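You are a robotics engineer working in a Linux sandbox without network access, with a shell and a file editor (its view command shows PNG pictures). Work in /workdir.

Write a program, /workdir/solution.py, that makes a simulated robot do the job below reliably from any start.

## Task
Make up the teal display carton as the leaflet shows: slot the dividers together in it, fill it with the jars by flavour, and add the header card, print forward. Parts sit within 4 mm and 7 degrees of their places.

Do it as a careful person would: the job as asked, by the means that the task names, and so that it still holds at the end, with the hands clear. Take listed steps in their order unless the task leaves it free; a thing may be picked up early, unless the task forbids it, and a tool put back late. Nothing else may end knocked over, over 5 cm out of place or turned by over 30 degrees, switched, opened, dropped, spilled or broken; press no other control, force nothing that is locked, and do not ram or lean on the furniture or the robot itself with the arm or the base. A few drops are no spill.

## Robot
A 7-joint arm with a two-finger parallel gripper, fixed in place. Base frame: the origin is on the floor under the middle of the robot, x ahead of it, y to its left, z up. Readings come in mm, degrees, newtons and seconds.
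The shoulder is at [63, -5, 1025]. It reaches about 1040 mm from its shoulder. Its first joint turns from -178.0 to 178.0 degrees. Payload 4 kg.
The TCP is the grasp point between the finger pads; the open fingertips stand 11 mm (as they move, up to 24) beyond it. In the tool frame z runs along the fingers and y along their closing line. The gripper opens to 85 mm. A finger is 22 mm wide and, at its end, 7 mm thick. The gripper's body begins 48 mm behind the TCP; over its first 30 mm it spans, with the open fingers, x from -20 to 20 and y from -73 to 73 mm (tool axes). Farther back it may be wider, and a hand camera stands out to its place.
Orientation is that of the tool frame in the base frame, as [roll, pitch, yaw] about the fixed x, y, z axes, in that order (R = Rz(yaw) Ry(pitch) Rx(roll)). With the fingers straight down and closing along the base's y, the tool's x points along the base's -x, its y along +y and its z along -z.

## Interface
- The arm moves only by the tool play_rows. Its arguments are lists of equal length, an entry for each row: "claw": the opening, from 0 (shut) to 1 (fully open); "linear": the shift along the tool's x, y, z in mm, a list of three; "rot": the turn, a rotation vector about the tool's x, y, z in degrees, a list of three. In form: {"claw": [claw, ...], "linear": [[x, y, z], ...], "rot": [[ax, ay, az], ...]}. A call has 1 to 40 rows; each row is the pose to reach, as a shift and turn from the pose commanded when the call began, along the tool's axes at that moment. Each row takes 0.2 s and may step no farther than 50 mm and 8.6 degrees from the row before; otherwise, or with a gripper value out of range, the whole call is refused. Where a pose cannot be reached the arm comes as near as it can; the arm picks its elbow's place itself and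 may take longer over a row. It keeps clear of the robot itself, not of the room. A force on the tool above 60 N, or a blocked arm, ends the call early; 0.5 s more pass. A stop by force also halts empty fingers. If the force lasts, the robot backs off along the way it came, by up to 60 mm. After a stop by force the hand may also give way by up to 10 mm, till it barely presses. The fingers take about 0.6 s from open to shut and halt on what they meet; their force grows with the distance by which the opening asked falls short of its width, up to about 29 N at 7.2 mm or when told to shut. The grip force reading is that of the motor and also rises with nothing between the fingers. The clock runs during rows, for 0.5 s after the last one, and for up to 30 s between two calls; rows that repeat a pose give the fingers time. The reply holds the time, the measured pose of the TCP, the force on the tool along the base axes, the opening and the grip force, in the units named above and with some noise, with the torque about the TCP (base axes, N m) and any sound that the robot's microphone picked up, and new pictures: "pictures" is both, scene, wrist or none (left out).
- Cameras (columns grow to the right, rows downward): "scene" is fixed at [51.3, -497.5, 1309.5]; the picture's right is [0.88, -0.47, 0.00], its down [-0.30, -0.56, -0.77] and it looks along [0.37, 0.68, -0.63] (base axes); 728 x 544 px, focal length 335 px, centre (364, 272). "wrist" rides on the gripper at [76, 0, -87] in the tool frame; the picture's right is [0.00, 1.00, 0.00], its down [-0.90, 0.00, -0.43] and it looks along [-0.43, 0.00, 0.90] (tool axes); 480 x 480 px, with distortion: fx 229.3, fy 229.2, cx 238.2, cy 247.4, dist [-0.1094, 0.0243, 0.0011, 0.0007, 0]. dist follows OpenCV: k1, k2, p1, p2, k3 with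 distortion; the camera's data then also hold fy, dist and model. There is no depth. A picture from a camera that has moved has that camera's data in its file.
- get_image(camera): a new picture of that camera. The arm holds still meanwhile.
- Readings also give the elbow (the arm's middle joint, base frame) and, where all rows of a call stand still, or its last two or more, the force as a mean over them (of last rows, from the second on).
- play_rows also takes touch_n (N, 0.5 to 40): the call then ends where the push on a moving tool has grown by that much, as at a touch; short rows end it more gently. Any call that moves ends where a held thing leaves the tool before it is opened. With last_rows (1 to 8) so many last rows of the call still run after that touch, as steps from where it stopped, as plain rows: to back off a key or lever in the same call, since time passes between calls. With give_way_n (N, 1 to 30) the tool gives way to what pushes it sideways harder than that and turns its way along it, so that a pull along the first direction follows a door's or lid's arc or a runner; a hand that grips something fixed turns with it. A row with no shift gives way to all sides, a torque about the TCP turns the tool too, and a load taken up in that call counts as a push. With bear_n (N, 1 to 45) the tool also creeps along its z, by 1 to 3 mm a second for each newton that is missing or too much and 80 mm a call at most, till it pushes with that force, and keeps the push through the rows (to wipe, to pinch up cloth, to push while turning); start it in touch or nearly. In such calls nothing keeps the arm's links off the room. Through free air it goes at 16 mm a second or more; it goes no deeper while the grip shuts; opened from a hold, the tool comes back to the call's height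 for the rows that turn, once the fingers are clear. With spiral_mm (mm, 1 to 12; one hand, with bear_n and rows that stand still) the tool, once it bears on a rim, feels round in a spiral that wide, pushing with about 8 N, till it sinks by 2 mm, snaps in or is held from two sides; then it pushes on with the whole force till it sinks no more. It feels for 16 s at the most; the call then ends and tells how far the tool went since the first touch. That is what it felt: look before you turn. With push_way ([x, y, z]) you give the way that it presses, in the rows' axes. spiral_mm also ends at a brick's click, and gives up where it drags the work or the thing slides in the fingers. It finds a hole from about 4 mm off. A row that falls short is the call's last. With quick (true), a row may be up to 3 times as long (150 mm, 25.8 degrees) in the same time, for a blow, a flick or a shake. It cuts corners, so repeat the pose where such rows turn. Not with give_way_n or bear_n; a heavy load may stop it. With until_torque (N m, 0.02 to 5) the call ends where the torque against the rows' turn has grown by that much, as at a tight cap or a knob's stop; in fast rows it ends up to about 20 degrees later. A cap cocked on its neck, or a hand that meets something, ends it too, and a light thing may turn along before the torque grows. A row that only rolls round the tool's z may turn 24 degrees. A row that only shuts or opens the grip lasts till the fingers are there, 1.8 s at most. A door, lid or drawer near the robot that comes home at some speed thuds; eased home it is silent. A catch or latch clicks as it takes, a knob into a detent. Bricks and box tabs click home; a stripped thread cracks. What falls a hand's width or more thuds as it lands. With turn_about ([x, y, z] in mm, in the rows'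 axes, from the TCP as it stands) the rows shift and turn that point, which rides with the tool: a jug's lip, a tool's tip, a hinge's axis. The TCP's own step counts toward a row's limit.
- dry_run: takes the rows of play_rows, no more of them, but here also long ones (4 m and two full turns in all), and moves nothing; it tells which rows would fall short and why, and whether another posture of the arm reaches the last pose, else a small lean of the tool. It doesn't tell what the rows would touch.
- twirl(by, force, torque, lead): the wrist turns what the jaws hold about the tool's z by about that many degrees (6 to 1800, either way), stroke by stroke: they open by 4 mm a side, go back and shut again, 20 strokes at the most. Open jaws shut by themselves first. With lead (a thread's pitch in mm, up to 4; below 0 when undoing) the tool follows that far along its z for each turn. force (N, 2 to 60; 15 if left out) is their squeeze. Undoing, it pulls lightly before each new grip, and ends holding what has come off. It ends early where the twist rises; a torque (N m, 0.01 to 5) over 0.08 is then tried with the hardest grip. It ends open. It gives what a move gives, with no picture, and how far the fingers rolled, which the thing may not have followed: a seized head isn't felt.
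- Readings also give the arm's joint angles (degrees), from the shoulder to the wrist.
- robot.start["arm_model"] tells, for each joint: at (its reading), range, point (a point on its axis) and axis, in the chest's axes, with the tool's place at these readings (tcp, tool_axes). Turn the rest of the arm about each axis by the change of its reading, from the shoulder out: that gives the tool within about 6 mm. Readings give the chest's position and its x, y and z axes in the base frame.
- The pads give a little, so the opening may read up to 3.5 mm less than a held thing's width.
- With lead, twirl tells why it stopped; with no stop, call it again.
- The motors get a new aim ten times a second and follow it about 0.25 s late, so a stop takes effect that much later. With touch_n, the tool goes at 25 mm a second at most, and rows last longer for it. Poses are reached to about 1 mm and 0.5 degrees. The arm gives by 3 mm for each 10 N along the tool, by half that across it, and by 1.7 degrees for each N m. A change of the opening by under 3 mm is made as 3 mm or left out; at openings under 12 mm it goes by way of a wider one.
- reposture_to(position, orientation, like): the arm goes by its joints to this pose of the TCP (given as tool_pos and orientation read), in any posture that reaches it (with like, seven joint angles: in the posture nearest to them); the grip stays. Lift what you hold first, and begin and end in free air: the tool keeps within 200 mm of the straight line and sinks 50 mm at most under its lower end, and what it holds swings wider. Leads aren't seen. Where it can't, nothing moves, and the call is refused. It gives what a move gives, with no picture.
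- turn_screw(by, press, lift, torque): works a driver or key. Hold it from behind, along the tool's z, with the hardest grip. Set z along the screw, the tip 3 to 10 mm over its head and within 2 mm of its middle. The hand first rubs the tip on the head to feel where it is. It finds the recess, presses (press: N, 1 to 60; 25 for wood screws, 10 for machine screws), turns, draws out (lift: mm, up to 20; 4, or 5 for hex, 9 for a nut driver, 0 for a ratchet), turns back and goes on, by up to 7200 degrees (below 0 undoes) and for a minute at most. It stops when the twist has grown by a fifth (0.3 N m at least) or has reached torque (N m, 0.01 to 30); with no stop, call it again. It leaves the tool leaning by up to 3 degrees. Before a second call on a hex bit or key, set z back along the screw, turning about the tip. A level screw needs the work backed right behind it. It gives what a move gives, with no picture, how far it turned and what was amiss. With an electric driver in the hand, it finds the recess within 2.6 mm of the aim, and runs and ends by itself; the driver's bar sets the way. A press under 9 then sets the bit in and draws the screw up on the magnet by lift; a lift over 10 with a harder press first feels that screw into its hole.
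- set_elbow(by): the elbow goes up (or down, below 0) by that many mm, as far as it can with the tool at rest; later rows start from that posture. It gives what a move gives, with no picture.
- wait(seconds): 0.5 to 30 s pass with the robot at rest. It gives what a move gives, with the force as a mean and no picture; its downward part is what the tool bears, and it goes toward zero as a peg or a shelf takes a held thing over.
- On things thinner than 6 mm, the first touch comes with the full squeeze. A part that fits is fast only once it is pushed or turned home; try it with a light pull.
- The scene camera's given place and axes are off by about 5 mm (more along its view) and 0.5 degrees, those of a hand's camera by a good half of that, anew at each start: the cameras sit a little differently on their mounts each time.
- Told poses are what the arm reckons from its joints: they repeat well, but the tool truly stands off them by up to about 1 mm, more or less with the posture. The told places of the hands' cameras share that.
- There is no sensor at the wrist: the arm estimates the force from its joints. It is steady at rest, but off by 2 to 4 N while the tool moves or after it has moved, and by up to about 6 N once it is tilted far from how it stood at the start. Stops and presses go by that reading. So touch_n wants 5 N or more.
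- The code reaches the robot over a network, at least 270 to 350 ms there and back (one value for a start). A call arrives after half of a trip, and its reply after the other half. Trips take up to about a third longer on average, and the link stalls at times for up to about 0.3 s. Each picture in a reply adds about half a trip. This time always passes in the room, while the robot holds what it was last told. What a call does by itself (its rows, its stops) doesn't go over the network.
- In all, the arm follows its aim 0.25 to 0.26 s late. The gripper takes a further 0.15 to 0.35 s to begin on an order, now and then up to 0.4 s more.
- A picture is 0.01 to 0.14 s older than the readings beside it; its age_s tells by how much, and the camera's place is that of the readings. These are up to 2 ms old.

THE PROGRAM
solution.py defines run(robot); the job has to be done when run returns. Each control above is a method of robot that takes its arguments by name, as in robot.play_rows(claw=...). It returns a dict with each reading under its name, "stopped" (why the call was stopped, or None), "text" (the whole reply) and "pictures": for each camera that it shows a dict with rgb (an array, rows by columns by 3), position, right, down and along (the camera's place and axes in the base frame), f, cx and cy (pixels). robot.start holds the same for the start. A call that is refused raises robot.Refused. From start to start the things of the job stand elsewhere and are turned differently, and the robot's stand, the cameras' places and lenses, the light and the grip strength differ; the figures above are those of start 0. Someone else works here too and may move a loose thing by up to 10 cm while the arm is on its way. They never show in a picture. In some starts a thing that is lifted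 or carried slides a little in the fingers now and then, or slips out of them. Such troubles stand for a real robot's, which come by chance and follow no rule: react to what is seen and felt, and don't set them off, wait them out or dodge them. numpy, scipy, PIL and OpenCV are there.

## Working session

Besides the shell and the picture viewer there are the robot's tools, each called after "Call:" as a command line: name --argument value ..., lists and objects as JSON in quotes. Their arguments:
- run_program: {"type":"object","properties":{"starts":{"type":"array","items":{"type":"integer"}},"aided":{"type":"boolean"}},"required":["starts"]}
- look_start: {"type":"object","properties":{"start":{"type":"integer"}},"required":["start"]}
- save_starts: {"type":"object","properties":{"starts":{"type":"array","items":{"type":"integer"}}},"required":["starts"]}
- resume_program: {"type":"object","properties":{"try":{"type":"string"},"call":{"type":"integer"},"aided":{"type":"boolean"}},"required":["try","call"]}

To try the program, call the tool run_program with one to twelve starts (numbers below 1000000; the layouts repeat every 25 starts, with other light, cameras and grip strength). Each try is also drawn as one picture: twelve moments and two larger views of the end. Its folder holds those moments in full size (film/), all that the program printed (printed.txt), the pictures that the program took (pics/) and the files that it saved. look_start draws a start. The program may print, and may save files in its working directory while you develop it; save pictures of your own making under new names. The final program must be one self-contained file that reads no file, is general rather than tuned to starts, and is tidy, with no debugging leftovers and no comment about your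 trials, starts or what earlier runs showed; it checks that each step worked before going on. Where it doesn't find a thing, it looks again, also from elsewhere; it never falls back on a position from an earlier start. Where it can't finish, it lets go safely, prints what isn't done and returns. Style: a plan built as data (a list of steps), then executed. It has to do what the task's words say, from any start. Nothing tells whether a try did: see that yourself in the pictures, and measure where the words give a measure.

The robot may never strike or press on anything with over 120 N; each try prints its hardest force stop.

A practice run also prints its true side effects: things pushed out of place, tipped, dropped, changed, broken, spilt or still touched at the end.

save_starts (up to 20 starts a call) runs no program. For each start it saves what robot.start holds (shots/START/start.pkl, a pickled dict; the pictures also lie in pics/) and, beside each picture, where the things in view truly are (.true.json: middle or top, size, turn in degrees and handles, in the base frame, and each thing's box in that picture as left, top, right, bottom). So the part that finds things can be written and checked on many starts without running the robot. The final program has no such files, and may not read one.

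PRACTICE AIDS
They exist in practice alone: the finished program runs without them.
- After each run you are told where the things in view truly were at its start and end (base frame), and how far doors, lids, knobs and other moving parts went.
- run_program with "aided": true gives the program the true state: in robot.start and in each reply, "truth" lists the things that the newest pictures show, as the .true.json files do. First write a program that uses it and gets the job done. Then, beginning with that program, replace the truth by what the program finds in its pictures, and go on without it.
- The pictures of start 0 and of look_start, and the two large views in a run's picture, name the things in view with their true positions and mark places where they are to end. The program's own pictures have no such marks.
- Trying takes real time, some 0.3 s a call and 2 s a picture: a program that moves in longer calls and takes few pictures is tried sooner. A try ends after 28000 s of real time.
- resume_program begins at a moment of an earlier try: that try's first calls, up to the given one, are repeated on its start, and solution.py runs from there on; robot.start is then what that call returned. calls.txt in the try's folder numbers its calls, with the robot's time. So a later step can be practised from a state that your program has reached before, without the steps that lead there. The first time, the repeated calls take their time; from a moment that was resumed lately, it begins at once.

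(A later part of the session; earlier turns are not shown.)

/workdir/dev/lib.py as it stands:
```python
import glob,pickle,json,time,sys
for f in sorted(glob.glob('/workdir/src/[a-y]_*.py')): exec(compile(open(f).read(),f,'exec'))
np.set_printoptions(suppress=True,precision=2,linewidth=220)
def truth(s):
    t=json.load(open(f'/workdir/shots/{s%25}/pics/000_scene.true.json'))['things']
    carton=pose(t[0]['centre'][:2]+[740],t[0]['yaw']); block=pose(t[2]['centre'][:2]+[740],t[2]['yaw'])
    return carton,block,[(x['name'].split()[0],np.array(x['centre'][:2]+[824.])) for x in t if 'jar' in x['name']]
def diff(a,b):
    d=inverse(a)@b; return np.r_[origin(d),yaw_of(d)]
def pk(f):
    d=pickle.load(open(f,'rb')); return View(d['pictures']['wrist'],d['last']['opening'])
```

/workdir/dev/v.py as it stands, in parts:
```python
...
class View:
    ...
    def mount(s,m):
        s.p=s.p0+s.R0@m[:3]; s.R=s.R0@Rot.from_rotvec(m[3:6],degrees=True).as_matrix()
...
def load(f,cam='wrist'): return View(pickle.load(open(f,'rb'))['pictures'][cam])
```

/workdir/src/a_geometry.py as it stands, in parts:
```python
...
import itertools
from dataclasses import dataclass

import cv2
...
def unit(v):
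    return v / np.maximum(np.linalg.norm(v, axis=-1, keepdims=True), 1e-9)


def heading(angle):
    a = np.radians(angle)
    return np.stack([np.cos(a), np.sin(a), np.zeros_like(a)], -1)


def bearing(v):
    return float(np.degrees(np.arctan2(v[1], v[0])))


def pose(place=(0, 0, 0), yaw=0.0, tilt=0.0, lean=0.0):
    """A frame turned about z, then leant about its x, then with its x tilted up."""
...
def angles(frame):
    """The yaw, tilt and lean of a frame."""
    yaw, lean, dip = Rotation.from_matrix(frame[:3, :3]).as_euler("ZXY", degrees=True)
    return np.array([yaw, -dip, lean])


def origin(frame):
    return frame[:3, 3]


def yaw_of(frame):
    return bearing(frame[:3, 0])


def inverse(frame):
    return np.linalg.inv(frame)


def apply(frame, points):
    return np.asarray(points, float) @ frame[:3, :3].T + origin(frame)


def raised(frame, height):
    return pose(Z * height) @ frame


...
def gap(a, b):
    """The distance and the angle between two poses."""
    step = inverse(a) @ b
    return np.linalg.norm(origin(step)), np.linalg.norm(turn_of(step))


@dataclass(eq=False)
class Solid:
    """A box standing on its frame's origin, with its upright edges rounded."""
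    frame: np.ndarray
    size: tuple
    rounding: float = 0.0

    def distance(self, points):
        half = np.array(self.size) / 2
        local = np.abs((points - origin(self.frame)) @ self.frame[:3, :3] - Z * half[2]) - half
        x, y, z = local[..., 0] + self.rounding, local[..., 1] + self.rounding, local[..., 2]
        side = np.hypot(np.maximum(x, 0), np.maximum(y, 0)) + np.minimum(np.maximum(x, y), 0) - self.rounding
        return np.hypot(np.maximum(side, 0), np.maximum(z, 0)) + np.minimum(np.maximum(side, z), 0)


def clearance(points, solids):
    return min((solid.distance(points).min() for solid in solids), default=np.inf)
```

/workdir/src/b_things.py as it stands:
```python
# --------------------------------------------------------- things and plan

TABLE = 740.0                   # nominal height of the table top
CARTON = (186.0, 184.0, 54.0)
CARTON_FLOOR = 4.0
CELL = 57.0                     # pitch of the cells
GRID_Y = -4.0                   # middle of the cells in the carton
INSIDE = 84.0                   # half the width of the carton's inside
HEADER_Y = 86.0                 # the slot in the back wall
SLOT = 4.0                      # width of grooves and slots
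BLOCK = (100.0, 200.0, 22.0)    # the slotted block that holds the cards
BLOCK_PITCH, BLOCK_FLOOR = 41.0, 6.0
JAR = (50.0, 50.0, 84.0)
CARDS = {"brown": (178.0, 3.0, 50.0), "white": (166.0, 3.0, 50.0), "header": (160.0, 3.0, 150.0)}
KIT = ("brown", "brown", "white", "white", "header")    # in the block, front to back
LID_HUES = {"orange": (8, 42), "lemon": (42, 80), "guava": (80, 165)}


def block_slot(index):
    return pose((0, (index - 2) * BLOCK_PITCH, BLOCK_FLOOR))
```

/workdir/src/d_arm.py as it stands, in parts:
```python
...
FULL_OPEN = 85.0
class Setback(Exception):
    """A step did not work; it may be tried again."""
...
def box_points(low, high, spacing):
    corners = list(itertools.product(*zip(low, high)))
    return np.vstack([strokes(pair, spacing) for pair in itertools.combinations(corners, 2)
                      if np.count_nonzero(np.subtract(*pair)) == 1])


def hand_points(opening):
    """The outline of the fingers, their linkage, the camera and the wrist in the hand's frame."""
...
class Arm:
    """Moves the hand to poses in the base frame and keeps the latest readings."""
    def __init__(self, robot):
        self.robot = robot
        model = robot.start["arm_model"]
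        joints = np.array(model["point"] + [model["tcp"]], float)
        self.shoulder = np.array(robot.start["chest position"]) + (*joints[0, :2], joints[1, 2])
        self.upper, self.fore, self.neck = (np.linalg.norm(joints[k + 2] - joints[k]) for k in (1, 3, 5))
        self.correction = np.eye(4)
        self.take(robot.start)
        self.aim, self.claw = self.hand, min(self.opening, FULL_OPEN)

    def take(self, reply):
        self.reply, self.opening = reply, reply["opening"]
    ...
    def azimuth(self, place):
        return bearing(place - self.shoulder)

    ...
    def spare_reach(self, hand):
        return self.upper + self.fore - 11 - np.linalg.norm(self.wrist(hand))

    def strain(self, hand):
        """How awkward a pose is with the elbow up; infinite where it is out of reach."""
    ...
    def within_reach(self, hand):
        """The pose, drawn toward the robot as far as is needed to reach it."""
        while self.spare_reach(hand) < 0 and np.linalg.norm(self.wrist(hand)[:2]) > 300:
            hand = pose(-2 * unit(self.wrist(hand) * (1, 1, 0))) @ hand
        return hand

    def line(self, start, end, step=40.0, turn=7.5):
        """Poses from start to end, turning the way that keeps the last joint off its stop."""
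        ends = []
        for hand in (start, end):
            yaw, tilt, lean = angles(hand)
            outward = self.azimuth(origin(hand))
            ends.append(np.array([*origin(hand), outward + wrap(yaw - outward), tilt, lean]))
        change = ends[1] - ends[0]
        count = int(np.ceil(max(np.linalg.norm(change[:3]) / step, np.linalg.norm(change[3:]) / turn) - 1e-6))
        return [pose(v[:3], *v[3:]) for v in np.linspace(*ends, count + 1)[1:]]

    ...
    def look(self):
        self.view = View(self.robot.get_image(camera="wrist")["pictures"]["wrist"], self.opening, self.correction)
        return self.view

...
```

View /workdir/start0/pics/000_scene.png

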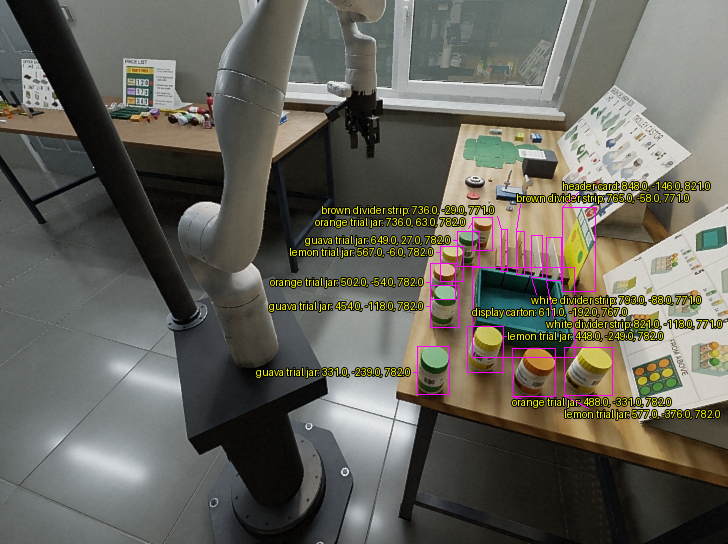

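```bash
cd /workdir && cat shots/0/pics/000_scene.true.json | python3 -c "
import json,sys
d=json.load(sys.stdin)
for t in d['things']: print({k:v for k,v in t.items() if k!='box'})
print([k for k in d])
" | cut -c1-260; nproc; free -g | head -2
cat > dev/plot.py <<'E'
from lib import *
S=0.3
tiles=[]
for s in range(25):
    im=np.full((390,330,3),255,np.uint8)
    C,B,J=truth(s)
    az=bearing(origin(C)-[60,0,0])
    T=pose(yaw=-az)@pose((-60,0,0))
    def px(p):
        q=apply(T,p); return np.stack([165-q[...,1]*S,330-q[...,0]*S],-1).round().astype(np.int32)
    def rect(F,sz,col,th=1):
        cv2.polylines(im,[px(apply(F,[(a*sz[0]/2,b*sz[1]/2,0) for a,b in((-1,-1),(1,-1),(1,1),(-1,1))]))],True,col,th)
    rect(C,CARTON,(128,128,0)); rect(C@pose((0,86,0)),(160,3),(0,0,0),2); rect(B,BLOCK,(150,150,150))
    for i,k in enumerate(KIT): rect(B@block_slot(i),CARDS[k],{'brown':(30,80,140),'white':(200,100,100),'header':(0,0,0)}[k])
    for n,p in J: cv2.circle(im,tuple(px(p)),int(25*S),{'orange':(0,128,255),'lemon':(0,210,210),'guava':(0,180,0)}[n],-1)
    cv2.circle(im,(165,330),4,(0,0,255),-1); cv2.circle(im,(165,330),int(724*S),(200,200,255),1)
    for t in json.load(open(f'/workdir/shots/{s}/pics/000_scene.true.json'))['things']:
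        if not any(w in t['name'] for w in('jar','strip','header','carton','block')): rect(pose(t['centre'],t['yaw']),t['size'],(255,0,255))
    cv2.putText(im,f'{s} az{az:.0f}',(5,15),0,0.5,(0,0,0))
    tiles.append(im[:350])
cv2.imwrite('layouts.png',np.vstack([np.hstack(tiles[i*5:i*5+5]) for i in range(5)]))
E
cd dev && python3 plot.py
```

```text
{'name': 'display carton', 'centre': [611.0, -192.0, 767.0], 'size': [186.0, 184.0, 54.0], 'yaw': -135.0, 'tilt': 0, 'foot_top_z': [740.0, 794.0]}
{'name': 'brown divider strip', 'centre': [736.0, -29.0, 771.0], 'size': [178.0, 3.0, 50.0], 'yaw': -136.0, 'tilt': 0, 'foot_top_z': [746.0, 796.0]}
{'name': 'white divider strip', 'centre': [793.0, -88.0, 771.0], 'size': [166.0, 3.0, 50.0], 'yaw': -136.0, 'tilt': 0, 'foot_top_z': [746.0, 796.0]}
{'name': 'brown divider strip', 'centre': [765.0, -58.0, 771.0], 'size': [178.0, 3.0, 50.0], 'yaw': -136.0, 'tilt': 0, 'foot_top_z': [746.0, 796.0]}
{'name': 'white divider strip', 'centre': [821.0, -118.0, 771.0], 'size': [166.0, 3.0, 50.0], 'yaw': -136.0, 'tilt': 0, 'foot_top_z': [746.0, 796.0]}
{'name': 'header card', 'centre': [848.0, -146.0, 821.0], 'size': [160.0, 3.0, 150.0], 'yaw': -136.0, 'tilt': 2, 'foot_top_z': [746.0, 896.0]}
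{'name': 'orange trial jar', 'centre': [736.0, 63.0, 782.0], 'size': [50.0, 50.0, 84.0], 'yaw': -147.0, 'tilt': 0, 'foot_top_z': [740.0, 824.0]}
{'name': 'orange trial jar', 'centre': [502.0, -54.0, 782.0], 'size': [50.0, 50.0, 84.0], 'yaw': -55.0, 'tilt': 0, 'foot_top_z': [740.0, 824.0]}
{'name': 'orange trial jar', 'centre': [488.0, -331.0, 782.0], 'size': [50.0, 50.0, 84.0], 'yaw': -27.0, 'tilt': 0, 'foot_top_z': [740.0, 824.0]}
{'name': 'lemon trial jar', 'centre': [567.0, -6.0, 782.0], 'size': [50.0, 50.0, 84.0], 'yaw': -37.0, 'tilt': 0, 'foot_top_z': [740.0, 824.0]}
{'name': 'lemon trial jar', 'centre': [448.0, -249.0, 782.0], 'size': [50.0, 50.0, 84.0], 'yaw': -74.0, 'tilt': 0, 'foot_top_z': [740.0, 824.0]}
{'name': 'lemon trial jar', 'centre': [577.0, -376.0, 782.0], 'size': [50.0, 50.0, 84.0], 'yaw': -14.0, 'tilt': 0, 'foot_top_z': [740.0, 824.0]}
{'name': 'guava trial jar', 'centre': [649.0, 27.0, 782.0], 'size': [50.0, 50.0, 84.0], 'yaw': -29.0, 'tilt': 0, 'foot_top_z': [740.0, 824.0]}
{'name': 'guava trial jar', 'centre': [454.0, -118.0, 782.0], 'size': [50.0, 50.0, 84.0], 'yaw': 138.0, 'tilt': 0, 'foot_top_z': [740.0, 824.0]}
{'name': 'guava trial jar', 'centre': [331.0, -239.0, 782.0], 'size': [50.0, 50.0, 84.0], 'yaw': -50.0, 'tilt': 0, 'foot_top_z': [740.0, 824.0]}
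['time_s', 'things']
2
               total        used        free      shared  buff/cache   available
Mem:               3           0           3           0           0           3
```

View /workdir/dev/layouts.png

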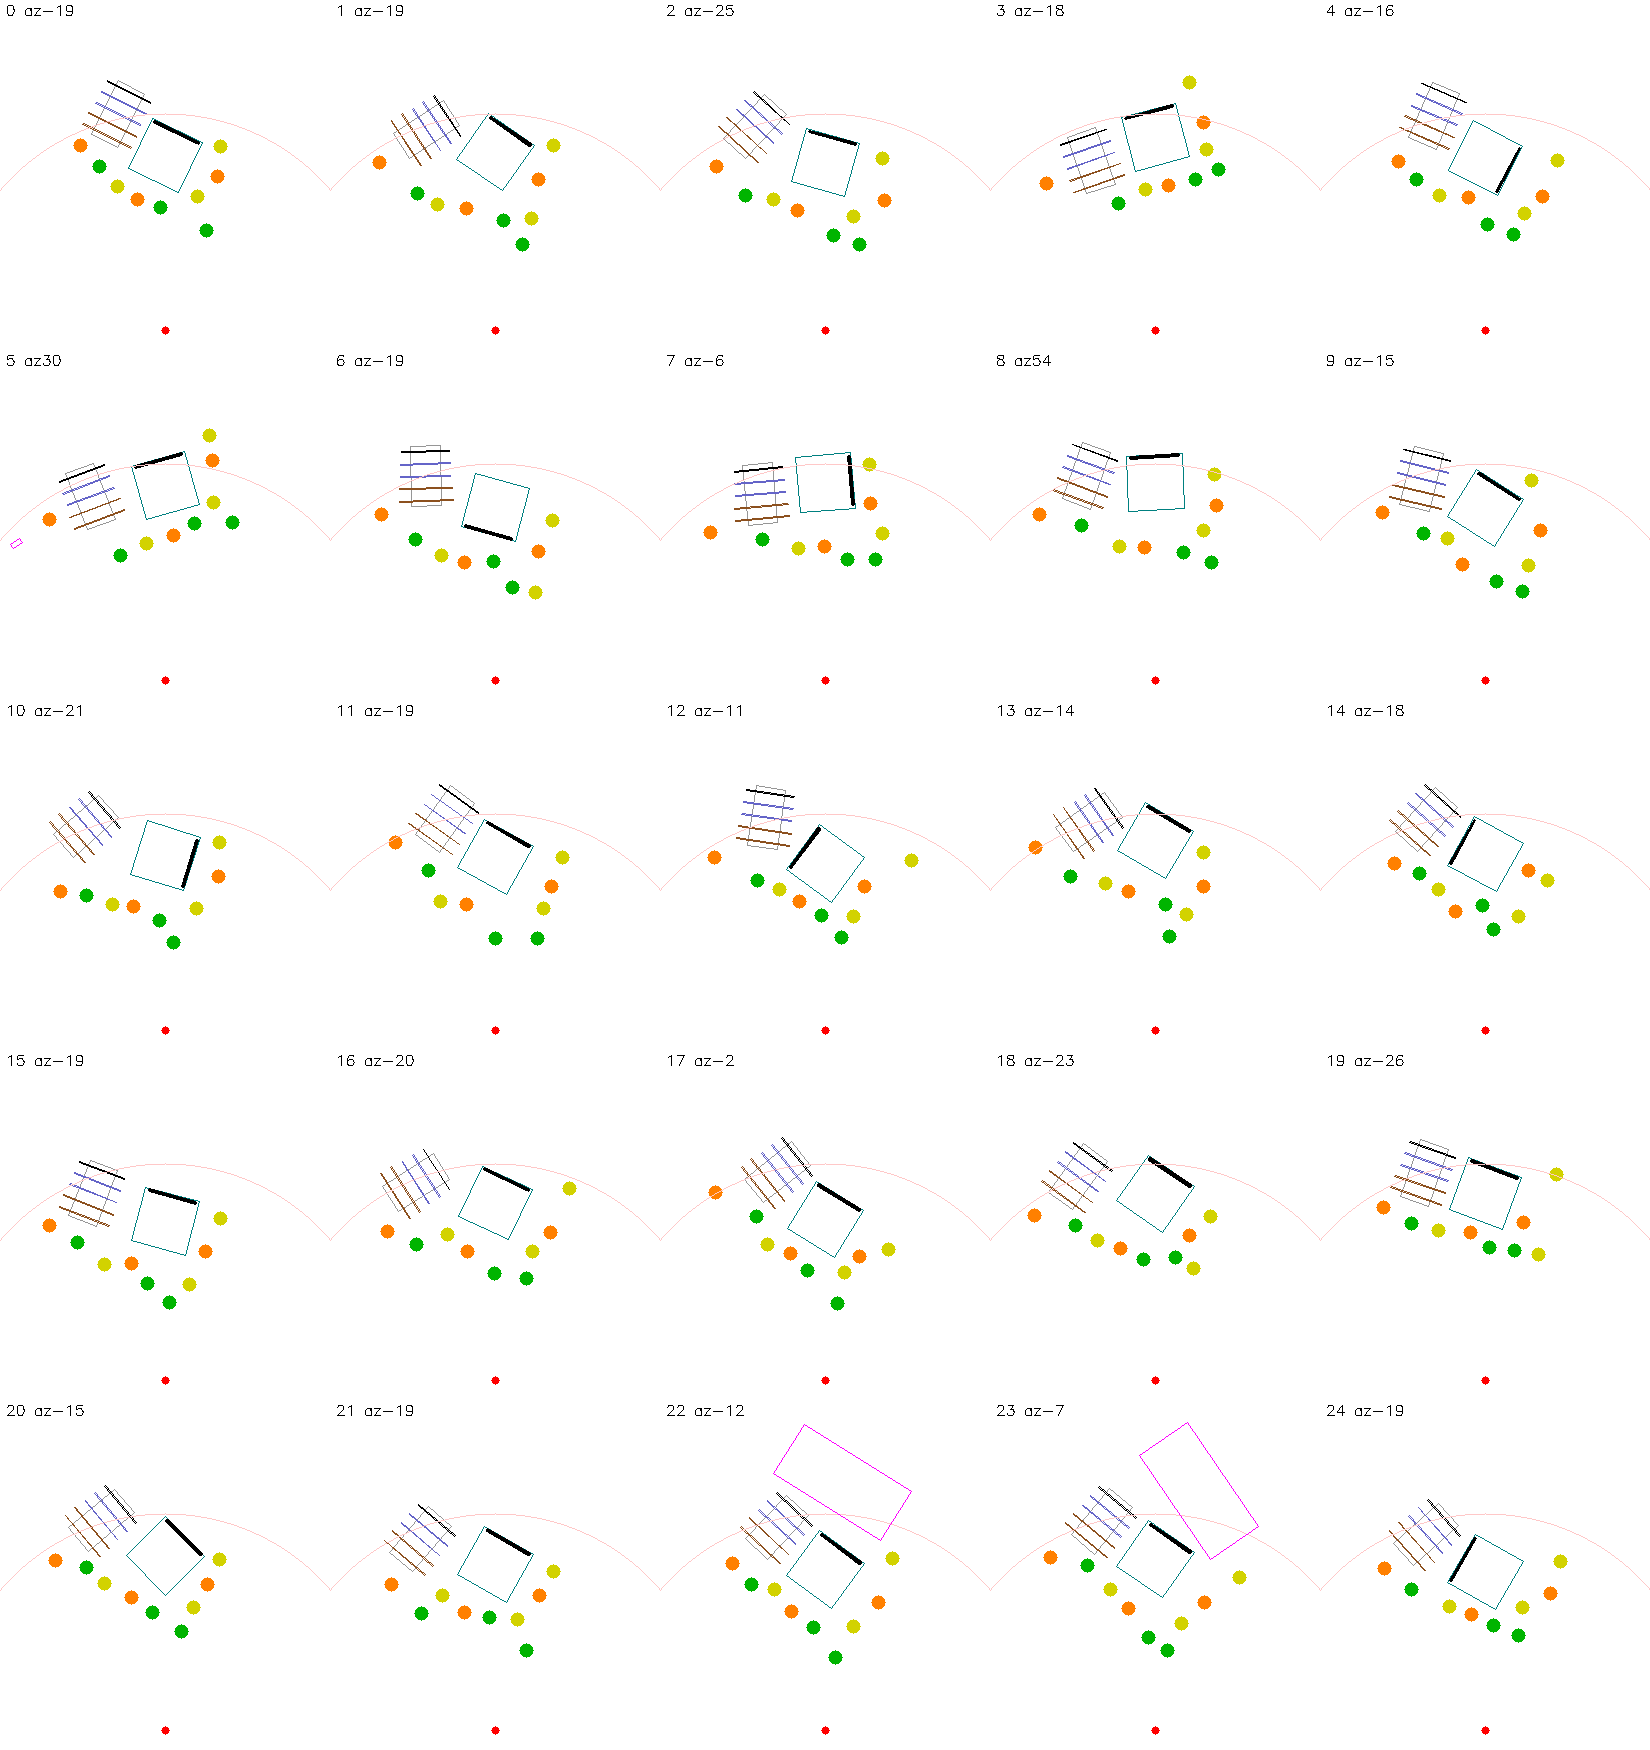

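```bash
cd /workdir && df -h . | tail -1 && python3 - <<'E'
import re
p='src/a_geometry.py'; s=open(p).read()
s=s.replace("from dataclasses import dataclass\n","from dataclasses import dataclass, field, replace\n")
s=s.replace('''def clearance(points, solids):
    return min((solid.distance(points).min() for solid in solids), default=np.inf)
''','''def clearance(points, solids, ample=30.0):
    """The least distance between points and solids, as far as it is less than ample."""
    least = ample
    for solid in solids:
        low = points[points[:, 2] < origin(solid.frame)[2] + solid.size[2] + ample]
        least = solid.distance(low).min(initial=least)
    return least
''')
open(p,'w').write(s)

p='src/b_things.py'; s=open(p).read()
s=s.rstrip()+'''


@dataclass(eq=False)
class Part:
    """A card or a jar, with its frame in whatever holds it: the block, the carton, the hand or the table."""
    kind: str
    seat: np.ndarray

    @property
    def size(self):
        return CARDS.get(self.kind, JAR)

    def solid(self, holder=np.eye(4)):
        return Solid(holder @ self.seat, self.size, 0.0 if self.kind in CARDS else JAR[0] / 2)


@dataclass
class Step:
    """A line of the plan: what it says, the Packer's method that does it and the part as it ends in the carton."""
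    text: str
    action: str
    part: Part = None


def packed(kind, x, y, yaw=0.0):
    return Part(kind, pose((x, y, CARTON_FLOOR), yaw))


ROWS = {"back": GRID_Y + CELL, "middle": GRID_Y, "front": GRID_Y - CELL}
COLUMNS = {"orange": -CELL, "lemon": 0.0, "guava": CELL}
LAST_STRIP = packed("white", CELL / 2, GRID_Y, 90)
HEADER = packed("header", 0, HEADER_Y)

PLAN = [
    Step("find the carton", "measure_carton"),
    Step("find the cards and the jars", "survey"),
    Step("slot in the back brown divider", "add_card", packed("brown", 0, GRID_Y + CELL / 2)),
    Step("slot in the front brown divider", "add_card", packed("brown", 0, GRID_Y - CELL / 2)),
    Step("bring the last cards within reach", "draw_block"),
    Step("slot in the left white divider", "add_card", packed("white", -CELL / 2, GRID_Y, 90)),
    Step("slot in the right white divider", "add_card", LAST_STRIP),
    *(Step(f"put the {flavour} jar in the {row} row", "add_jar", packed(flavour, x, y))
      for row, y in ROWS.items() for flavour, x in COLUMNS.items()),
    Step("bring the header's slot within reach", "draw_carton"),
    Step("add the header card, print forward", "add_card", HEADER),
    Step("put the carton back", "return_carton"),
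    Step("check the display", "check_display"),
]


@dataclass
class Bench:
    """Where the things were last seen."""
    carton: np.ndarray = None
    block: np.ndarray = None
    stock: list = field(default_factory=lambda: [Part(kind, block_slot(k)) for k, kind in enumerate(KIT)])
    jars: list = field(default_factory=list)
    contents: list = field(default_factory=list)

    @property
    def table(self):
        return TABLE if self.carton is None else origin(self.carton)[2]

    def parts(self, without=None):
        groups = ((self.carton, self.contents), (self.block, self.stock), (np.eye(4), self.jars))
        return [part.solid(holder) for holder, parts in groups if holder is not None
                for part in parts if part is not without]

    def walls(self):
        wide, deep, tall = CARTON
        side, back, front = wide / 2 - INSIDE, deep / 2 - GRID_Y - INSIDE, deep / 2 + GRID_Y - INSIDE
        return [Solid(self.carton @ pose((x, y, 0)), (*size, tall)) for x, y, size in (
            ((side - wide) / 2, 0, (side, deep)), ((wide - side) / 2, 0, (side, deep)),
            (0, (deep - back) / 2, (wide, back)), (0, (front - deep) / 2, (wide, front)))]

    def solids(self, without=None):
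        return (self.parts(without) + ([] if self.carton is None else self.walls())
                + ([] if self.block is None else [Solid(self.block, BLOCK)]))


'''
open(p,'w').write(s)

p='src/d_arm.py'; s=open(p).read()
s=s.replace('''        self.aim, self.claw = self.hand, min(self.opening, FULL_OPEN)
''','''        self.aim, self.claw = self.hand, min(self.opening, FULL_OPEN)
        self.mount = inverse(self.hand) @ self.look().told
''')
s=s.replace('''    def line(self, start''','''    def viewpoint(self, target, yaw, slant, distance):
        """The pose that shows a target clear of the fingers, along a line of sight that slants toward yaw."""
        sight = unit(self.mount[:3, :3] @ (0, -0.25, 1))
        hand = pose(yaw=yaw, tilt=slant - np.degrees(np.arcsin(sight[0])))
        return pose(target - apply(hand, origin(self.mount) + sight * distance)) @ hand

    def line(self, start''')
open(p,'w').write(s)
E
cat > src/e_planning.py <<'E'
# ----------------------------------------------------------------- planning

CARD_OPENING, JAR_OPENING, JAR_RELEASE = 15.0, 70.0, 58.0
ENTRY = CARTON[2] - CARTON_FLOOR    # a part is so far above its seat when it meets the rim
HOVER = 12.0                        # the room left under what is carried


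def outline(part):
    """Points on the edges of a part, in the frame of what holds it."""
    wide, deep, tall = part.size
    if part.kind in CARDS:
        return apply(part.seat, box_points((-wide / 2, -deep / 2, 0), (wide / 2, deep / 2, tall), 4))
    return apply(part.seat, np.vstack([heading(np.arange(0, 360, 12)) * wide / 2 + Z * z for z in (0, 25, 50, tall)]))


def plan_route(arm, goal, points, solids, step):
    """Poses that take the hand up, across at the lowest height that is clear, and down to a goal."""
    def room(hands):
        return clearance(np.vstack([apply(hand, points) for hand in hands]), solids)

    def through(corners, *pace):
        return [arm.within_reach(hand) for a, b in zip(corners, corners[1:]) for hand in arm.line(a, b, *pace)]

    ends = (arm.aim, goal)
    tight = [min(room([end]), HOVER) - 1.5 for end in ends]
    swings = gap(*ends)[1] > 45
    for height in min(origin(end)[2] for end in ends) + np.arange(0, 300, 15):
        over = [arm.within_reach(raised(end, max(0, height - origin(end)[2]))) for end in ends]
        if room(over) < HOVER - 1 or any(room([end] + through([end, top], 10, 4)) < least
                                         for end, top, least in zip(ends, over, tight)):
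            continue
        direct = over[:1] + arm.line(*over, 10, 4)
        middle = direct[len(direct) // 2]
        inward = -heading(arm.azimuth(origin(middle))) * np.clip(220 - arm.spare_reach(middle), 0, 100) / 100
        for detour in (60, 130) if swings else (0, 60, 130):
            corners = [over[0], arm.within_reach(pose(inward * detour) @ middle), over[1]]
            if room(over + through(corners, 12, 4)) >= HOVER - 1:
                legs = [through(leg, step) for leg in ([ends[0], over[0]], corners, [over[1], goal])]
                return [hand for leg in legs for hand in leg + leg[-1:]]
    raise Setback("no clear way for the hand")


def crowding(room, least, ample):
    """A cost that grows as the room falls from ample to least and is infinite below."""
    return np.inf if room < least else 6 * (max(0, ample - room) / (ample - least)) ** 2


@dataclass
class Grip:
    """A way to move a part: the hand's frame in the part's, its turn at the seat and how far short it is let go."""
    cost: float
    hand: np.ndarray
    turn: float = 0.0
    short: float = 0.0


def card_grips(arm, bench, card):
    """The grips by which a card can be drawn out of the block, the easiest first."""
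    length, _, tall = card.size
    frame, solids, points = bench.block @ card.seat, bench.solids(card), hand_points(CARD_OPENING)
    depth, lift = (12, 32) if card.kind == "header" else (0, tall + HOVER)
    grips = []
    for along, yaw, tilt in itertools.product(np.linspace(-1, 1, 11) * (length / 2 - 13), (0, 180), range(-28, 50, 7)):
        grip = pose((along, 0, tall - 10 - depth), yaw, tilt) @ pose(Z * 12)
        hand = frame @ grip
        cost = abs(along) / 25 + (tilt / 35) ** 2 + max(arm.strain(hand), arm.strain(raised(hand, max(lift, 40))))
        if np.isfinite(cost):
            cost += crowding(clearance(apply(hand, points), solids), 3.5, 10)
            grips.append(Grip(cost, grip))
    return sorted((grip for grip in grips if np.isfinite(grip.cost)), key=lambda grip: grip.cost)


def card_placing(arm, bench, goal, grips):
    """The best of the grips for setting a card into the carton; None if none will do."""
    solids, points, best = bench.solids(), hand_points(CARD_OPENING), Grip(np.inf, None)
    for grip, turn in itertools.product(grips, (0,) if goal.kind == "header" else (0, 180)):
        hand = bench.carton @ goal.seat @ pose(yaw=turn) @ grip.hand
        outward = max(0, hand[:3, 2] @ heading(arm.azimuth(origin(hand))))
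        cost = grip.cost + 8 * outward + max(arm.strain(hand), arm.strain(raised(hand, ENTRY + 45)))
        for short in (0, 6, 10, 14, 18):
            if cost + short / 3 < best.cost:
                total = cost + short / 3 + crowding(clearance(apply(raised(hand, short), points), solids), 2, 5)
                best = min(best, Grip(total, grip.hand, turn, short), key=lambda one: one.cost)
    return best if np.isfinite(best.cost) else None


def best_heading(arm, foot, grip, yaws, opening, solids, least):
    """The cost and the yaw of the best way to hold a jar that stands at foot."""
    points, costs = hand_points(opening), []
    solids = [solid for solid in solids if solid.distance(origin(foot) + Z * 20) < 170]
    for yaw in yaws:
        hand = foot @ pose(yaw=yaw) @ grip
        cost = max(arm.strain(hand), arm.strain(raised(hand, JAR[2] + HOVER)))
        cost += 20 * max(0, hand[:3, 2] @ heading(arm.azimuth(origin(hand))))
        costs.append(cost + crowding(clearance(apply(hand, points), solids), least, least + 9)
                     if np.isfinite(cost) else cost)
    return min(costs), yaws[int(np.argmin(costs))]


def jar_hold(tilt):
    return pose(Z * (JAR[2] - 10), tilt=tilt) @ pose(Z * 10)


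def jar_placing(arm, bench, goal, hold):
    """The cost and the turn of the best way to set a held jar into its cell."""
    yaws = np.arange(0, 360, 7.5) - yaw_of(hold)
    return best_heading(arm, bench.carton @ goal.seat, hold, yaws, JAR_RELEASE, bench.solids(goal), -1.5)


def jar_grip(arm, bench, jar, goal):
    grips = []
    for tilt in (12, 18, 24, 30, 36):
        hold = jar_hold(tilt)
        cost, yaw = best_heading(arm, jar.seat, hold, np.arange(0, 360, 10), JAR_OPENING, bench.solids(jar), 1.0)
        grips.append(Grip(cost + jar_placing(arm, bench, goal, hold)[0] + tilt / 12, pose(yaw=yaw) @ hold))
    return min(grips, key=lambda grip: grip.cost)


def carton_stand(arm, bench, grips):
    """The cost and the frame of the best place for the carton to take the header: where it is, or nearer."""
    inward, best = -heading(arm.azimuth(origin(bench.carton))), (np.inf, None)
    for pull in range(0, 161, 20):
        carton = pose(inward * pull) @ bench.carton
        effort = 6 + pull / 30 if pull else 0
        grip = card_placing(arm, replace(bench, carton=carton, jars=[]), HEADER, grips) if effort < best[0] else None
        if grip and grip.cost + effort < best[0]:
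            best = (grip.cost + effort, carton)
    return best


def block_path(block, pull, turn):
    """The frames of the block as it is drawn toward its front and turned on the way."""
    return list(itertools.accumulate([block] + [pose((0, -pull / 12, 0), turn / 12)] * 12, np.matmul))


def block_draw(arm, bench):
    """The least pull and turn of the block after which the last strip and the header can be taken."""
    others = replace(bench, block=None).solids()
    points = np.vstack([outline(card) for card in bench.stock] + [box_points((-50, -100, 0), (50, 100, 22), 5)])
    least, best = min(8, clearance(apply(bench.block, points), others) - 1), (np.inf, 0, 0)
    draws = [(pull, turn) for pull in (0, 14, 26, 38) for turn in (0, -7, 7, -14, 14, -21, 21) if abs(turn) <= pull]
    for pull, turn in draws:
        effort = 5 + pull / 20 + abs(turn) / 10 if pull else 0
        path = block_path(bench.block, pull, turn)
        if effort > best[0] or clearance(np.vstack([apply(frame, points) for frame in path[::3]]), others) < least:
            continue
        drawn = replace(bench, block=path[-1], stock=bench.stock[-2:])
        strip = card_placing(arm, drawn, LAST_STRIP, card_grips(arm, drawn, drawn.stock[0]))
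        if strip:
            drawn = replace(drawn, stock=drawn.stock[1:], jars=[])
            cost = carton_stand(arm, drawn, card_grips(arm, drawn, drawn.stock[0]))[0]
            best = min(best, (effort + strip.cost + cost, pull, turn))
    return best[1:]


E
cat > dev/t3.py <<'E'
from lib import *
class Fake:
    def __init__(s,n): s.start=pickle.load(open(f'../shots/{n}/start.pkl','rb'))
    def get_image(s,camera): return s.start
def show(g): 
    return 'NONE' if g is None else f'[{g.cost:.1f} u{g.hand[0,3]:.0f} y{angles(g.hand)[0]:.0f} t{angles(g.hand)[1]:.0f} T{g.turn} s{g.short}]'
for s in (map(int,sys.argv[1:]) if sys.argv[1:] else range(25)):
    arm=Arm(Fake(s)); C,B,J=truth(s); t=time.time()
    b=Bench(C,B,jars=[Part(n,pose(p-Z*84)) for n,p in J]); o=[]
    def route(a,goal,held):
        arm.aim=a
        try: r=plan_route(arm,goal,np.vstack([hand_points(3),outline(held)]),b.solids(),30); return ''
        except Setback: return '!ROUTE'
    for st in PLAN:
        if st.action=='add_card':
            c=b.stock[0]; g=card_placing(arm,b,st.part,card_grips(arm,b,c)); o.append(show(g)); b.stock.pop(0)
            if g: o.append(route(raised(b.block@c.seat@g.hand,32 if c.kind=='header' else 62),raised(b.carton@st.part.seat@pose(yaw=g.turn)@g.hand,ENTRY+HOVER),Part(c.kind,inverse(g.hand))))
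            b.contents.append(st.part)
        if st.action=='draw_block':
            d=block_draw(arm,b); o.append(str(d)); b.block=block_path(b.block,*d)[-1]
        if st.action=='draw_carton':
            c,f=carton_stand(arm,b,card_grips(arm,b,b.stock[0]))
            if f is not None: o.append(f'pull{gap(f,b.carton)[0]:.0f}'); b.carton=f
        if st.action=='add_jar':
            g,j=min(((jar_grip(arm,b,j,st.part),j) for j in b.jars if j.kind==st.part.kind),key=lambda x:x[0].cost)
            b.jars.remove(j); b.contents.append(st.part)
            if g.cost>5: o.append(f'j{g.cost:.0f}/{angles(g.hand)[1]:.0f}')
    print(s,' '.join(x for x in o if x),f'{time.time()-t:.0f}s',flush=True)
E
cd dev && python3 t3.py
```

```text
/dev/vda        252G  1.6G   80G   2% /
0 [0.2 u0 y180 t-0 T0 s0] [0.5 u1 y180 t7 T0 s0] (0, 0) [1.4 u3 y180 t14 T180 s0] NONE pull0 [4.1 u9 y180 t49 T0 s0] 5s
1 [0.2 u1 y180 t7 T0 s0] [0.1 u1 y180 t7 T0 s0] (0, 0) [0.1 u1 y180 t7 T180 s0] [21.5 u78 y180 t42 T180 s18] pull0 [0.3 u3 y180 t14 T0 s0] 6s
2 [0.4 u1 y180 t7 T0 s0] [0.4 u1 y180 t7 T0 s0] (0, 0) [0.6 u1 y180 t7 T180 s0] NONE pull0 [1.1 u4 y180 t21 T0 s0] 6s
3 [0.6 u0 y180 t-0 T180 s0] [0.6 u0 y180 t-0 T180 s0] (0, 0) [0.4 u0 y180 t-0 T180 s0] NONE j6/30 pull80 [3.5 u-1 y-0 t7 T0 s0] 7s
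4 [0.0 u0 y180 t-0 T0 s0] [0.2 u1 y180 t7 T0 s0] (0, 0) [1.4 u4 y180 t21 T0 s0] [15.5 u78 y180 t42 T0 s18] pull0 [9.0 u8 y180 t42 T0 s0] 6s
5 [0.9 u1 y180 t7 T180 s0] [0.6 u0 y180 t-0 T180 s0] (38, -21) [0.1 u0 y180 t-0 T180 s0] [19.6 u78 y180 t42 T180 s18] j6/30 pull120 [2.1 u4 y-0 t-21 T0 s0] 9s
6 [0.4 u0 y180 t-0 T180 s0] [0.5 u0 y180 t-0 T180 s0] (0, 0) [2.8 u3 y180 t14 T0 s0] NONE NONE 5s
7 [0.8 u0 y180 t-0 T0 s0] [0.2 u0 y180 t-0 T0 s0] (14, -14) [1.9 u-1 y180 t-7 T0 s0] [18.8 u78 y180 t42 T0 s18] pull0 [1.4 u4 y180 t21 T0 s0] 5s
8 [1.7 u0 y180 t-0 T180 s0] [0.6 u1 y180 t7 T180 s0] (0, 0) [0.3 u3 y180 t14 T180 s0] NONE pull120 [3.6 u8 y180 t42 T0 s0] 5s
9 [0.1 u0 y180 t-0 T0 s0] [0.1 u0 y180 t-0 T0 s0] (0, 0) [0.4 u3 y180 t14 T180 s0] NONE pull0 [4.6 u8 y180 t42 T0 s0] 6s
10 [0.0 u1 y180 t7 T0 s0] [0.2 u1 y180 t7 T0 s0] (0, 0) [0.7 u3 y180 t14 T0 s0] [22.0 u78 y180 t42 T180 s18] pull0 [1.1 u4 y180 t21 T0 s0] 7s
11 [0.1 u0 y180 t-0 T0 s0] [0.2 u1 y180 t7 T0 s0] (0, 0) [0.3 u3 y180 t14 T180 s0] NONE pull0 [1.9 u7 y180 t35 T0 s0] 6s
12 [0.1 u0 y180 t-0 T180 s0] [0.5 u1 y180 t7 T180 s0] (0, 0) [2.8 u4 y180 t21 T180 s0] NONE NONE 6s
13 [0.2 u1 y180 t7 T0 s0] [0.2 u1 y180 t7 T0 s0] (0, 0) [0.3 u3 y180 t14 T180 s0] NONE pull0 [1.0 u6 y180 t28 T0 s0] 6s
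14 [0.1 u1 y180 t7 T180 s0] [0.1 u1 y180 t7 T180 s0] (0, 0) [0.6 u3 y180 t14 T180 s0] NONE pull120 [6.5 u31 y-0 t-21 T0 s0] 6s
15 [0.2 u0 y180 t-0 T0 s0] [0.2 u0 y180 t-0 T0 s0] (0, 0) [0.0 u0 y180 t-0 T180 s0] NONE j6/12 pull0 [1.1 u4 y180 t21 T0 s0] 6s
16 [0.2 u1 y180 t7 T0 s0] [0.2 u1 y180 t7 T0 s0] (0, 0) [0.0 u1 y180 t7 T180 s0] NONE pull0 [0.4 u3 y180 t14 T0 s0] 6s
17 [0.2 u1 y180 t7 T0 s0] [0.2 u1 y180 t7 T0 s0] (0, 0) [0.1 u1 y180 t7 T180 s0] NONE j6/12 pull0 [0.8 u4 y180 t21 T0 s0] 6s
18 [0.2 u1 y180 t7 T0 s0] [0.1 u1 y180 t7 T0 s0] (0, 0) [0.3 u3 y180 t14 T180 s0] [17.1 u78 y180 t42 T180 s18] pull0 [1.1 u6 y180 t28 T0 s0] 6s
19 [0.2 u0 y180 t-0 T0 s0] [0.4 u1 y180 t7 T0 s0] (0, 0) [0.4 u3 y180 t14 T180 s0] NONE pull0 [3.7 u9 y180 t49 T0 s0] 5s
20 [0.1 u1 y180 t7 T0 s0] [0.2 u1 y180 t7 T0 s0] (0, 0) [0.4 u3 y180 t14 T180 s0] NONE pull0 [0.7 u4 y180 t21 T0 s0] 5s
21 [0.1 u0 y180 t-0 T0 s0] [0.1 u0 y180 t-0 T0 s0] (0, 0) [0.1 u1 y180 t7 T180 s0] NONE j5/12 pull0 [0.4 u3 y180 t14 T0 s0] 6s
22 [0.1 u0 y180 t-0 T0 s0] [0.1 u0 y180 t-0 T0 s0] (0, 0) [0.1 u1 y180 t7 T180 s0] NONE j7/12 pull0 [0.7 u4 y180 t21 T0 s0] 6s
23 [0.1 u0 y180 t-0 T0 s0] [0.2 u1 y180 t7 T0 s0] (0, 0) [0.3 u3 y180 t14 T180 s0] NONE j6/12 pull0 [1.2 u6 y180 t28 T0 s0] 4s
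24 [0.0 u0 y180 t-0 T180 s0] [0.0 u0 y180 t-0 T180 s0] (0, 0) [0.2 u1 y180 t7 T180 s0] [17.3 u78 y180 t42 T180 s18] pull0 [4.6 u3 y-0 t-14 T0 s0] 7s
```

```bash
cd /workdir && python3 - <<'E'
p='src/e_planning.py'; s=open(p).read()
a=s.index('@dataclass\nclass Grip'); b=s.index('def best_heading')
s=s[:a]+'''@dataclass(order=True)
class Grip:
    """A way to move a part: the hand's frame in the part's, and the frame in which the part ends."""
    cost: float
    hand: np.ndarray = field(default=None, compare=False)
    seat: np.ndarray = field(default=None, compare=False)


def hand_cost(arm, hand, lift, points, solids, least):
    """How awkward and how crowded it is to work at a pose and to rise from it."""
    outward = max(0, hand[:3, 2] @ heading(arm.azimuth(origin(hand))))
    cost = max(arm.strain(hand), arm.strain(raised(hand, lift))) + 15 * outward
    return cost + crowding(clearance(apply(hand, points), solids), least, least + 9) if np.isfinite(cost) else cost


def card_grips(arm, bench, card):
    """The grips by which a card can be drawn out of the block."""
    length, _, tall = card.size
    frame, solids, points = bench.block @ card.seat, bench.solids(card), hand_points(CARD_OPENING)
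    depth = 22 if card.kind == "header" else 10
    grips = []
    for along, yaw, tilt in itertools.product(np.linspace(-0.3, 0.3, 7) * length, (0, 180), range(-28, 50, 7)):
        grip = pose((along, 0, tall - depth), yaw, tilt) @ pose(Z * 12)
        cost = abs(along) / 15 + (tilt / 25) ** 2 + hand_cost(arm, frame @ grip, 45, points, solids, 3)
        grips.append(Grip(cost, grip))
    return sorted(grip for grip in grips if np.isfinite(grip.cost))


def card_placing(arm, holder, seats, grips, solids):
    """The best of the grips for setting a card into one of the seats of a holder."""
    points, best = hand_points(CARD_OPENING), Grip(np.inf)
    for grip, seat in itertools.product(grips, seats):
        if grip.cost < best.cost:
            cost = grip.cost + hand_cost(arm, holder @ seat @ grip.hand, 95, points, solids, 2)
            best = min(best, Grip(cost, grip.hand, seat))
    return best


def seats_of(goal):
    """A divider may go in either way round; the header may not."""
    return [goal.seat] if goal.kind == "header" else [goal.seat, goal.seat @ pose(yaw=180)]


'''+s[b:]
a=s.index('def best_heading'); b=s.index('def jar_hold')
s=s[:a]+'''def best_heading(arm, foot, grip, yaws, opening, solids, least):
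    """The cost and the yaw of the best way to hold a jar that stands at foot."""
    points = hand_points(opening)
    solids = [solid for solid in solids if solid.distance(origin(foot) + Z * 20) < 170]
    return min((hand_cost(arm, foot @ pose(yaw=yaw) @ grip, JAR[2] + HOVER, points, solids, least), yaw) for yaw in yaws)


'''+s[b:]
s=s.replace("    return min(grips, key=lambda grip: grip.cost)\n","    return min(grips)\n")
a=s.index('def carton_stand'); b=s.index('def block_path')
s=s[:a]+'''def carton_draw(arm, bench):
    """The least pull of the carton toward the robot after which the header can be put in."""
    grips, inward = card_grips(arm, bench, bench.stock[-1]), -heading(arm.azimuth(origin(bench.carton)))
    costs = [(card_placing(arm, pose(inward * pull) @ bench.carton, [HEADER.seat], grips, []).cost
              + (6 + pull / 30 if pull else 0), pull) for pull in range(0, 161, 20)]
    return inward * min(costs)[1]


'''+s[b:]
a=s.index('def block_draw')
s=s[:a]+'''def block_draw(arm, bench):
    """The least pull and turn of the block after which the header can be taken out of it."""
    others = replace(bench, block=None).solids()
    points = np.vstack([outline(card) for card in bench.stock] + [box_points((-50, -100, 0), (50, 100, 22), 5)])
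    least, best = min(8, clearance(apply(bench.block, points), others) - 1), (np.inf, 0, 0)
    draws = [(pull, turn) for pull in (0, 14, 26, 38) for turn in (0, -7, 7, -14, 14, -21, 21) if abs(turn) <= pull]
    for pull, turn in draws:
        effort = 5 + pull / 20 + abs(turn) / 10 if pull else 0
        path = block_path(bench.block, pull, turn)
        if effort < best[0] and clearance(np.vstack([apply(frame, points) for frame in path[::3]]), others) >= least:
            grips = card_grips(arm, replace(bench, block=path[-1]), bench.stock[-1])
            best = min(best, (effort + card_placing(arm, path[-1], SPARE_SLOTS, grips, []).cost, pull, turn))
    return best[1:]


'''
open(p,'w').write(s)
p='src/b_things.py'; s=open(p).read()
s=s.replace('LAST_STRIP = packed("white", CELL / 2, GRID_Y, 90)\n','SPARE_SLOTS = [block_slot(0), block_slot(1)]\n')
s=s.replace('''    Step("slot in the right white divider", "add_card", LAST_STRIP),''','''    Step("set the header aside to make room for the hand", "set_header_aside"),
    Step("slot in the right white divider", "add_card", packed("white", CELL / 2, GRID_Y, 90)),''')
s=s.replace("bring the last cards within reach","bring the header within reach")
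open(p,'w').write(s)
p='dev/t3.py'; s=open(p).read()
s=s.replace("'NONE' if g is None","'NONE' if g.hand is None").replace(" T{g.turn} s{g.short}"," s{g.seat[1,3]:.0f}")
a=s.index("        if st.action=='add_card'"); b=s.index("        if st.action=='draw_block'")
s=s[:a]+'''        if st.action=='add_card':
            c=[c for c in b.stock if c.kind==st.part.kind][0]; g=card_placing(arm,b.carton,seats_of(st.part),card_grips(arm,b,c),b.solids(c)); b.stock.remove(c)
            if g.cost>3 or c.kind=='header': o.append(c.kind[0]+show(g))
            if g.hand is not None: o.append(route(raised(b.block@c.seat@g.hand,30),raised(b.carton@g.seat@g.hand,ENTRY+HOVER),Part(c.kind,inverse(g.hand))))
            b.contents.append(st.part)
        if st.action=='set_header_aside':
            c=b.stock[-1]; g=card_placing(arm,b.block,SPARE_SLOTS,card_grips(arm,b,c),b.solids(c)); o.append('aside'+show(g)); b.stock.remove(c)
            if g.hand is not None: o.append(route(raised(b.block@c.seat@g.hand,30),raised(b.block@g.seat@g.hand,16+HOVER),Part(c.kind,inverse(g.hand)))); c.seat=g.seat
            b.stock.append(c)
'''+s[b:]
a=s.index("            c,f=carton_stand"); b=s.index("        if st.action=='add_jar'")
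s=s[:a]+"            d=carton_draw(arm,b); o.append(f'pull{np.linalg.norm(d):.0f}'); b.carton=pose(d)@b.carton\n"+s[b:]
open(p,'w').write(s)
E
cd dev && python3 t3.py
```

```text
0 (0, 0) aside[5.6 u8 y180 t42 s-41] w[6.5 u4 y180 t21 s-4] pull0 h[0.6 u3 y180 t14 s86] 4s
1 (0, 0) aside[0.3 u3 y180 t14 s-82] pull0 h[0.5 u3 y180 t14 s86] 4s
2 (0, 0) aside[1.0 u4 y180 t21 s-82] pull0 h[0.4 u1 y180 t7 s86] 4s
3 (0, 0) aside[3.4 u1 y-0 t-7 s-82] j6/30 pull60 h[1.7 u-4 y180 t-21 s86] 4s
4 (0, 0) aside[6.5 u8 y180 t42 s-41] w[4.9 u4 y180 t21 s-4] pull0 h[0.4 u3 y180 t14 s86] 5s
5 (38, -21) aside[1.8 u4 y180 t21 s-41] j6/30 pull100 h[0.9 u0 y180 t-0 s86] 5s
6 (38, -21) aside[1.9 u6 y180 t28 s-41] pull0 h[1.0 u0 y180 t-0 s86] 5s
7 (14, -14) aside[2.1 u6 y180 t28 s-41] pull0 h[0.2 u1 y180 t7 s86] 4s
8 (0, 0) aside[4.2 u8 y180 t42 s-41] w[3.3 u3 y180 t14 s-4] pull100 h[1.6 u1 y180 t7 s86] 4s
9 (0, 0) aside[5.9 u8 y180 t42 s-41] w[3.0 u3 y180 t14 s-4] pull0 h[0.3 u1 y180 t7 s86] 4s
10 (0, 0) aside[0.7 u4 y180 t21 s-82] pull0 h[0.3 u3 y180 t14 s86] 4s
11 (0, 0) aside[2.4 u7 y180 t35 s-41] pull0 h[0.6 u3 y180 t14 s86] 4s
12 (38, -21) aside[1.6 u6 y180 t28 s-41] pull0 h[3.8 u1 y-0 t-7 s86] 5s
13 (0, 0) aside[0.7 u4 y180 t21 s-82] pull0 h[1.6 u6 y180 t28 s86] 4s
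14 (0, 0) aside[1.4 u6 y180 t28 s-82] pull0 h[5.8 u0 y180 t-0 s86] 4s
15 (0, 0) aside[1.0 u4 y180 t21 s-82] j6/12 pull0 h[0.3 u0 y180 t-0 s86] 4s
16 (0, 0) aside[0.3 u3 y180 t14 s-82] pull0 h[0.6 u3 y180 t14 s86] 4s
17 (0, 0) aside[0.7 u4 y180 t21 s-82] j6/12 pull0 h[0.2 u1 y180 t7 s86] 5s
18 (0, 0) aside[1.4 u6 y180 t28 s-82] pull0 h[1.0 u4 y180 t21 s86] 4s
19 (0, 0) aside[5.5 u8 y180 t42 s-41] w[3.9 u3 y180 t14 s-4] pull0 h[3.5 u6 y180 t28 s86] 4s
20 (0, 0) aside[1.0 u4 y180 t21 s-82] pull0 h[0.4 u3 y180 t14 s86] 4s
21 (0, 0) aside[0.4 u3 y180 t14 s-82] j5/12 pull0 h[0.1 u0 y180 t-0 s86] 4s
22 (0, 0) aside[0.8 u4 y180 t21 s-82] j7/12 pull0 h[0.1 u0 y180 t-0 s86] 4s
23 (0, 0) aside[1.4 u6 y180 t28 s-82] j6/12 pull0 h[0.2 u1 y180 t7 s86] 4s
24 (0, 0) aside[0.3 u3 y180 t14 s-82] pull0 h[2.9 u0 y180 t-0 s86] 5s
```

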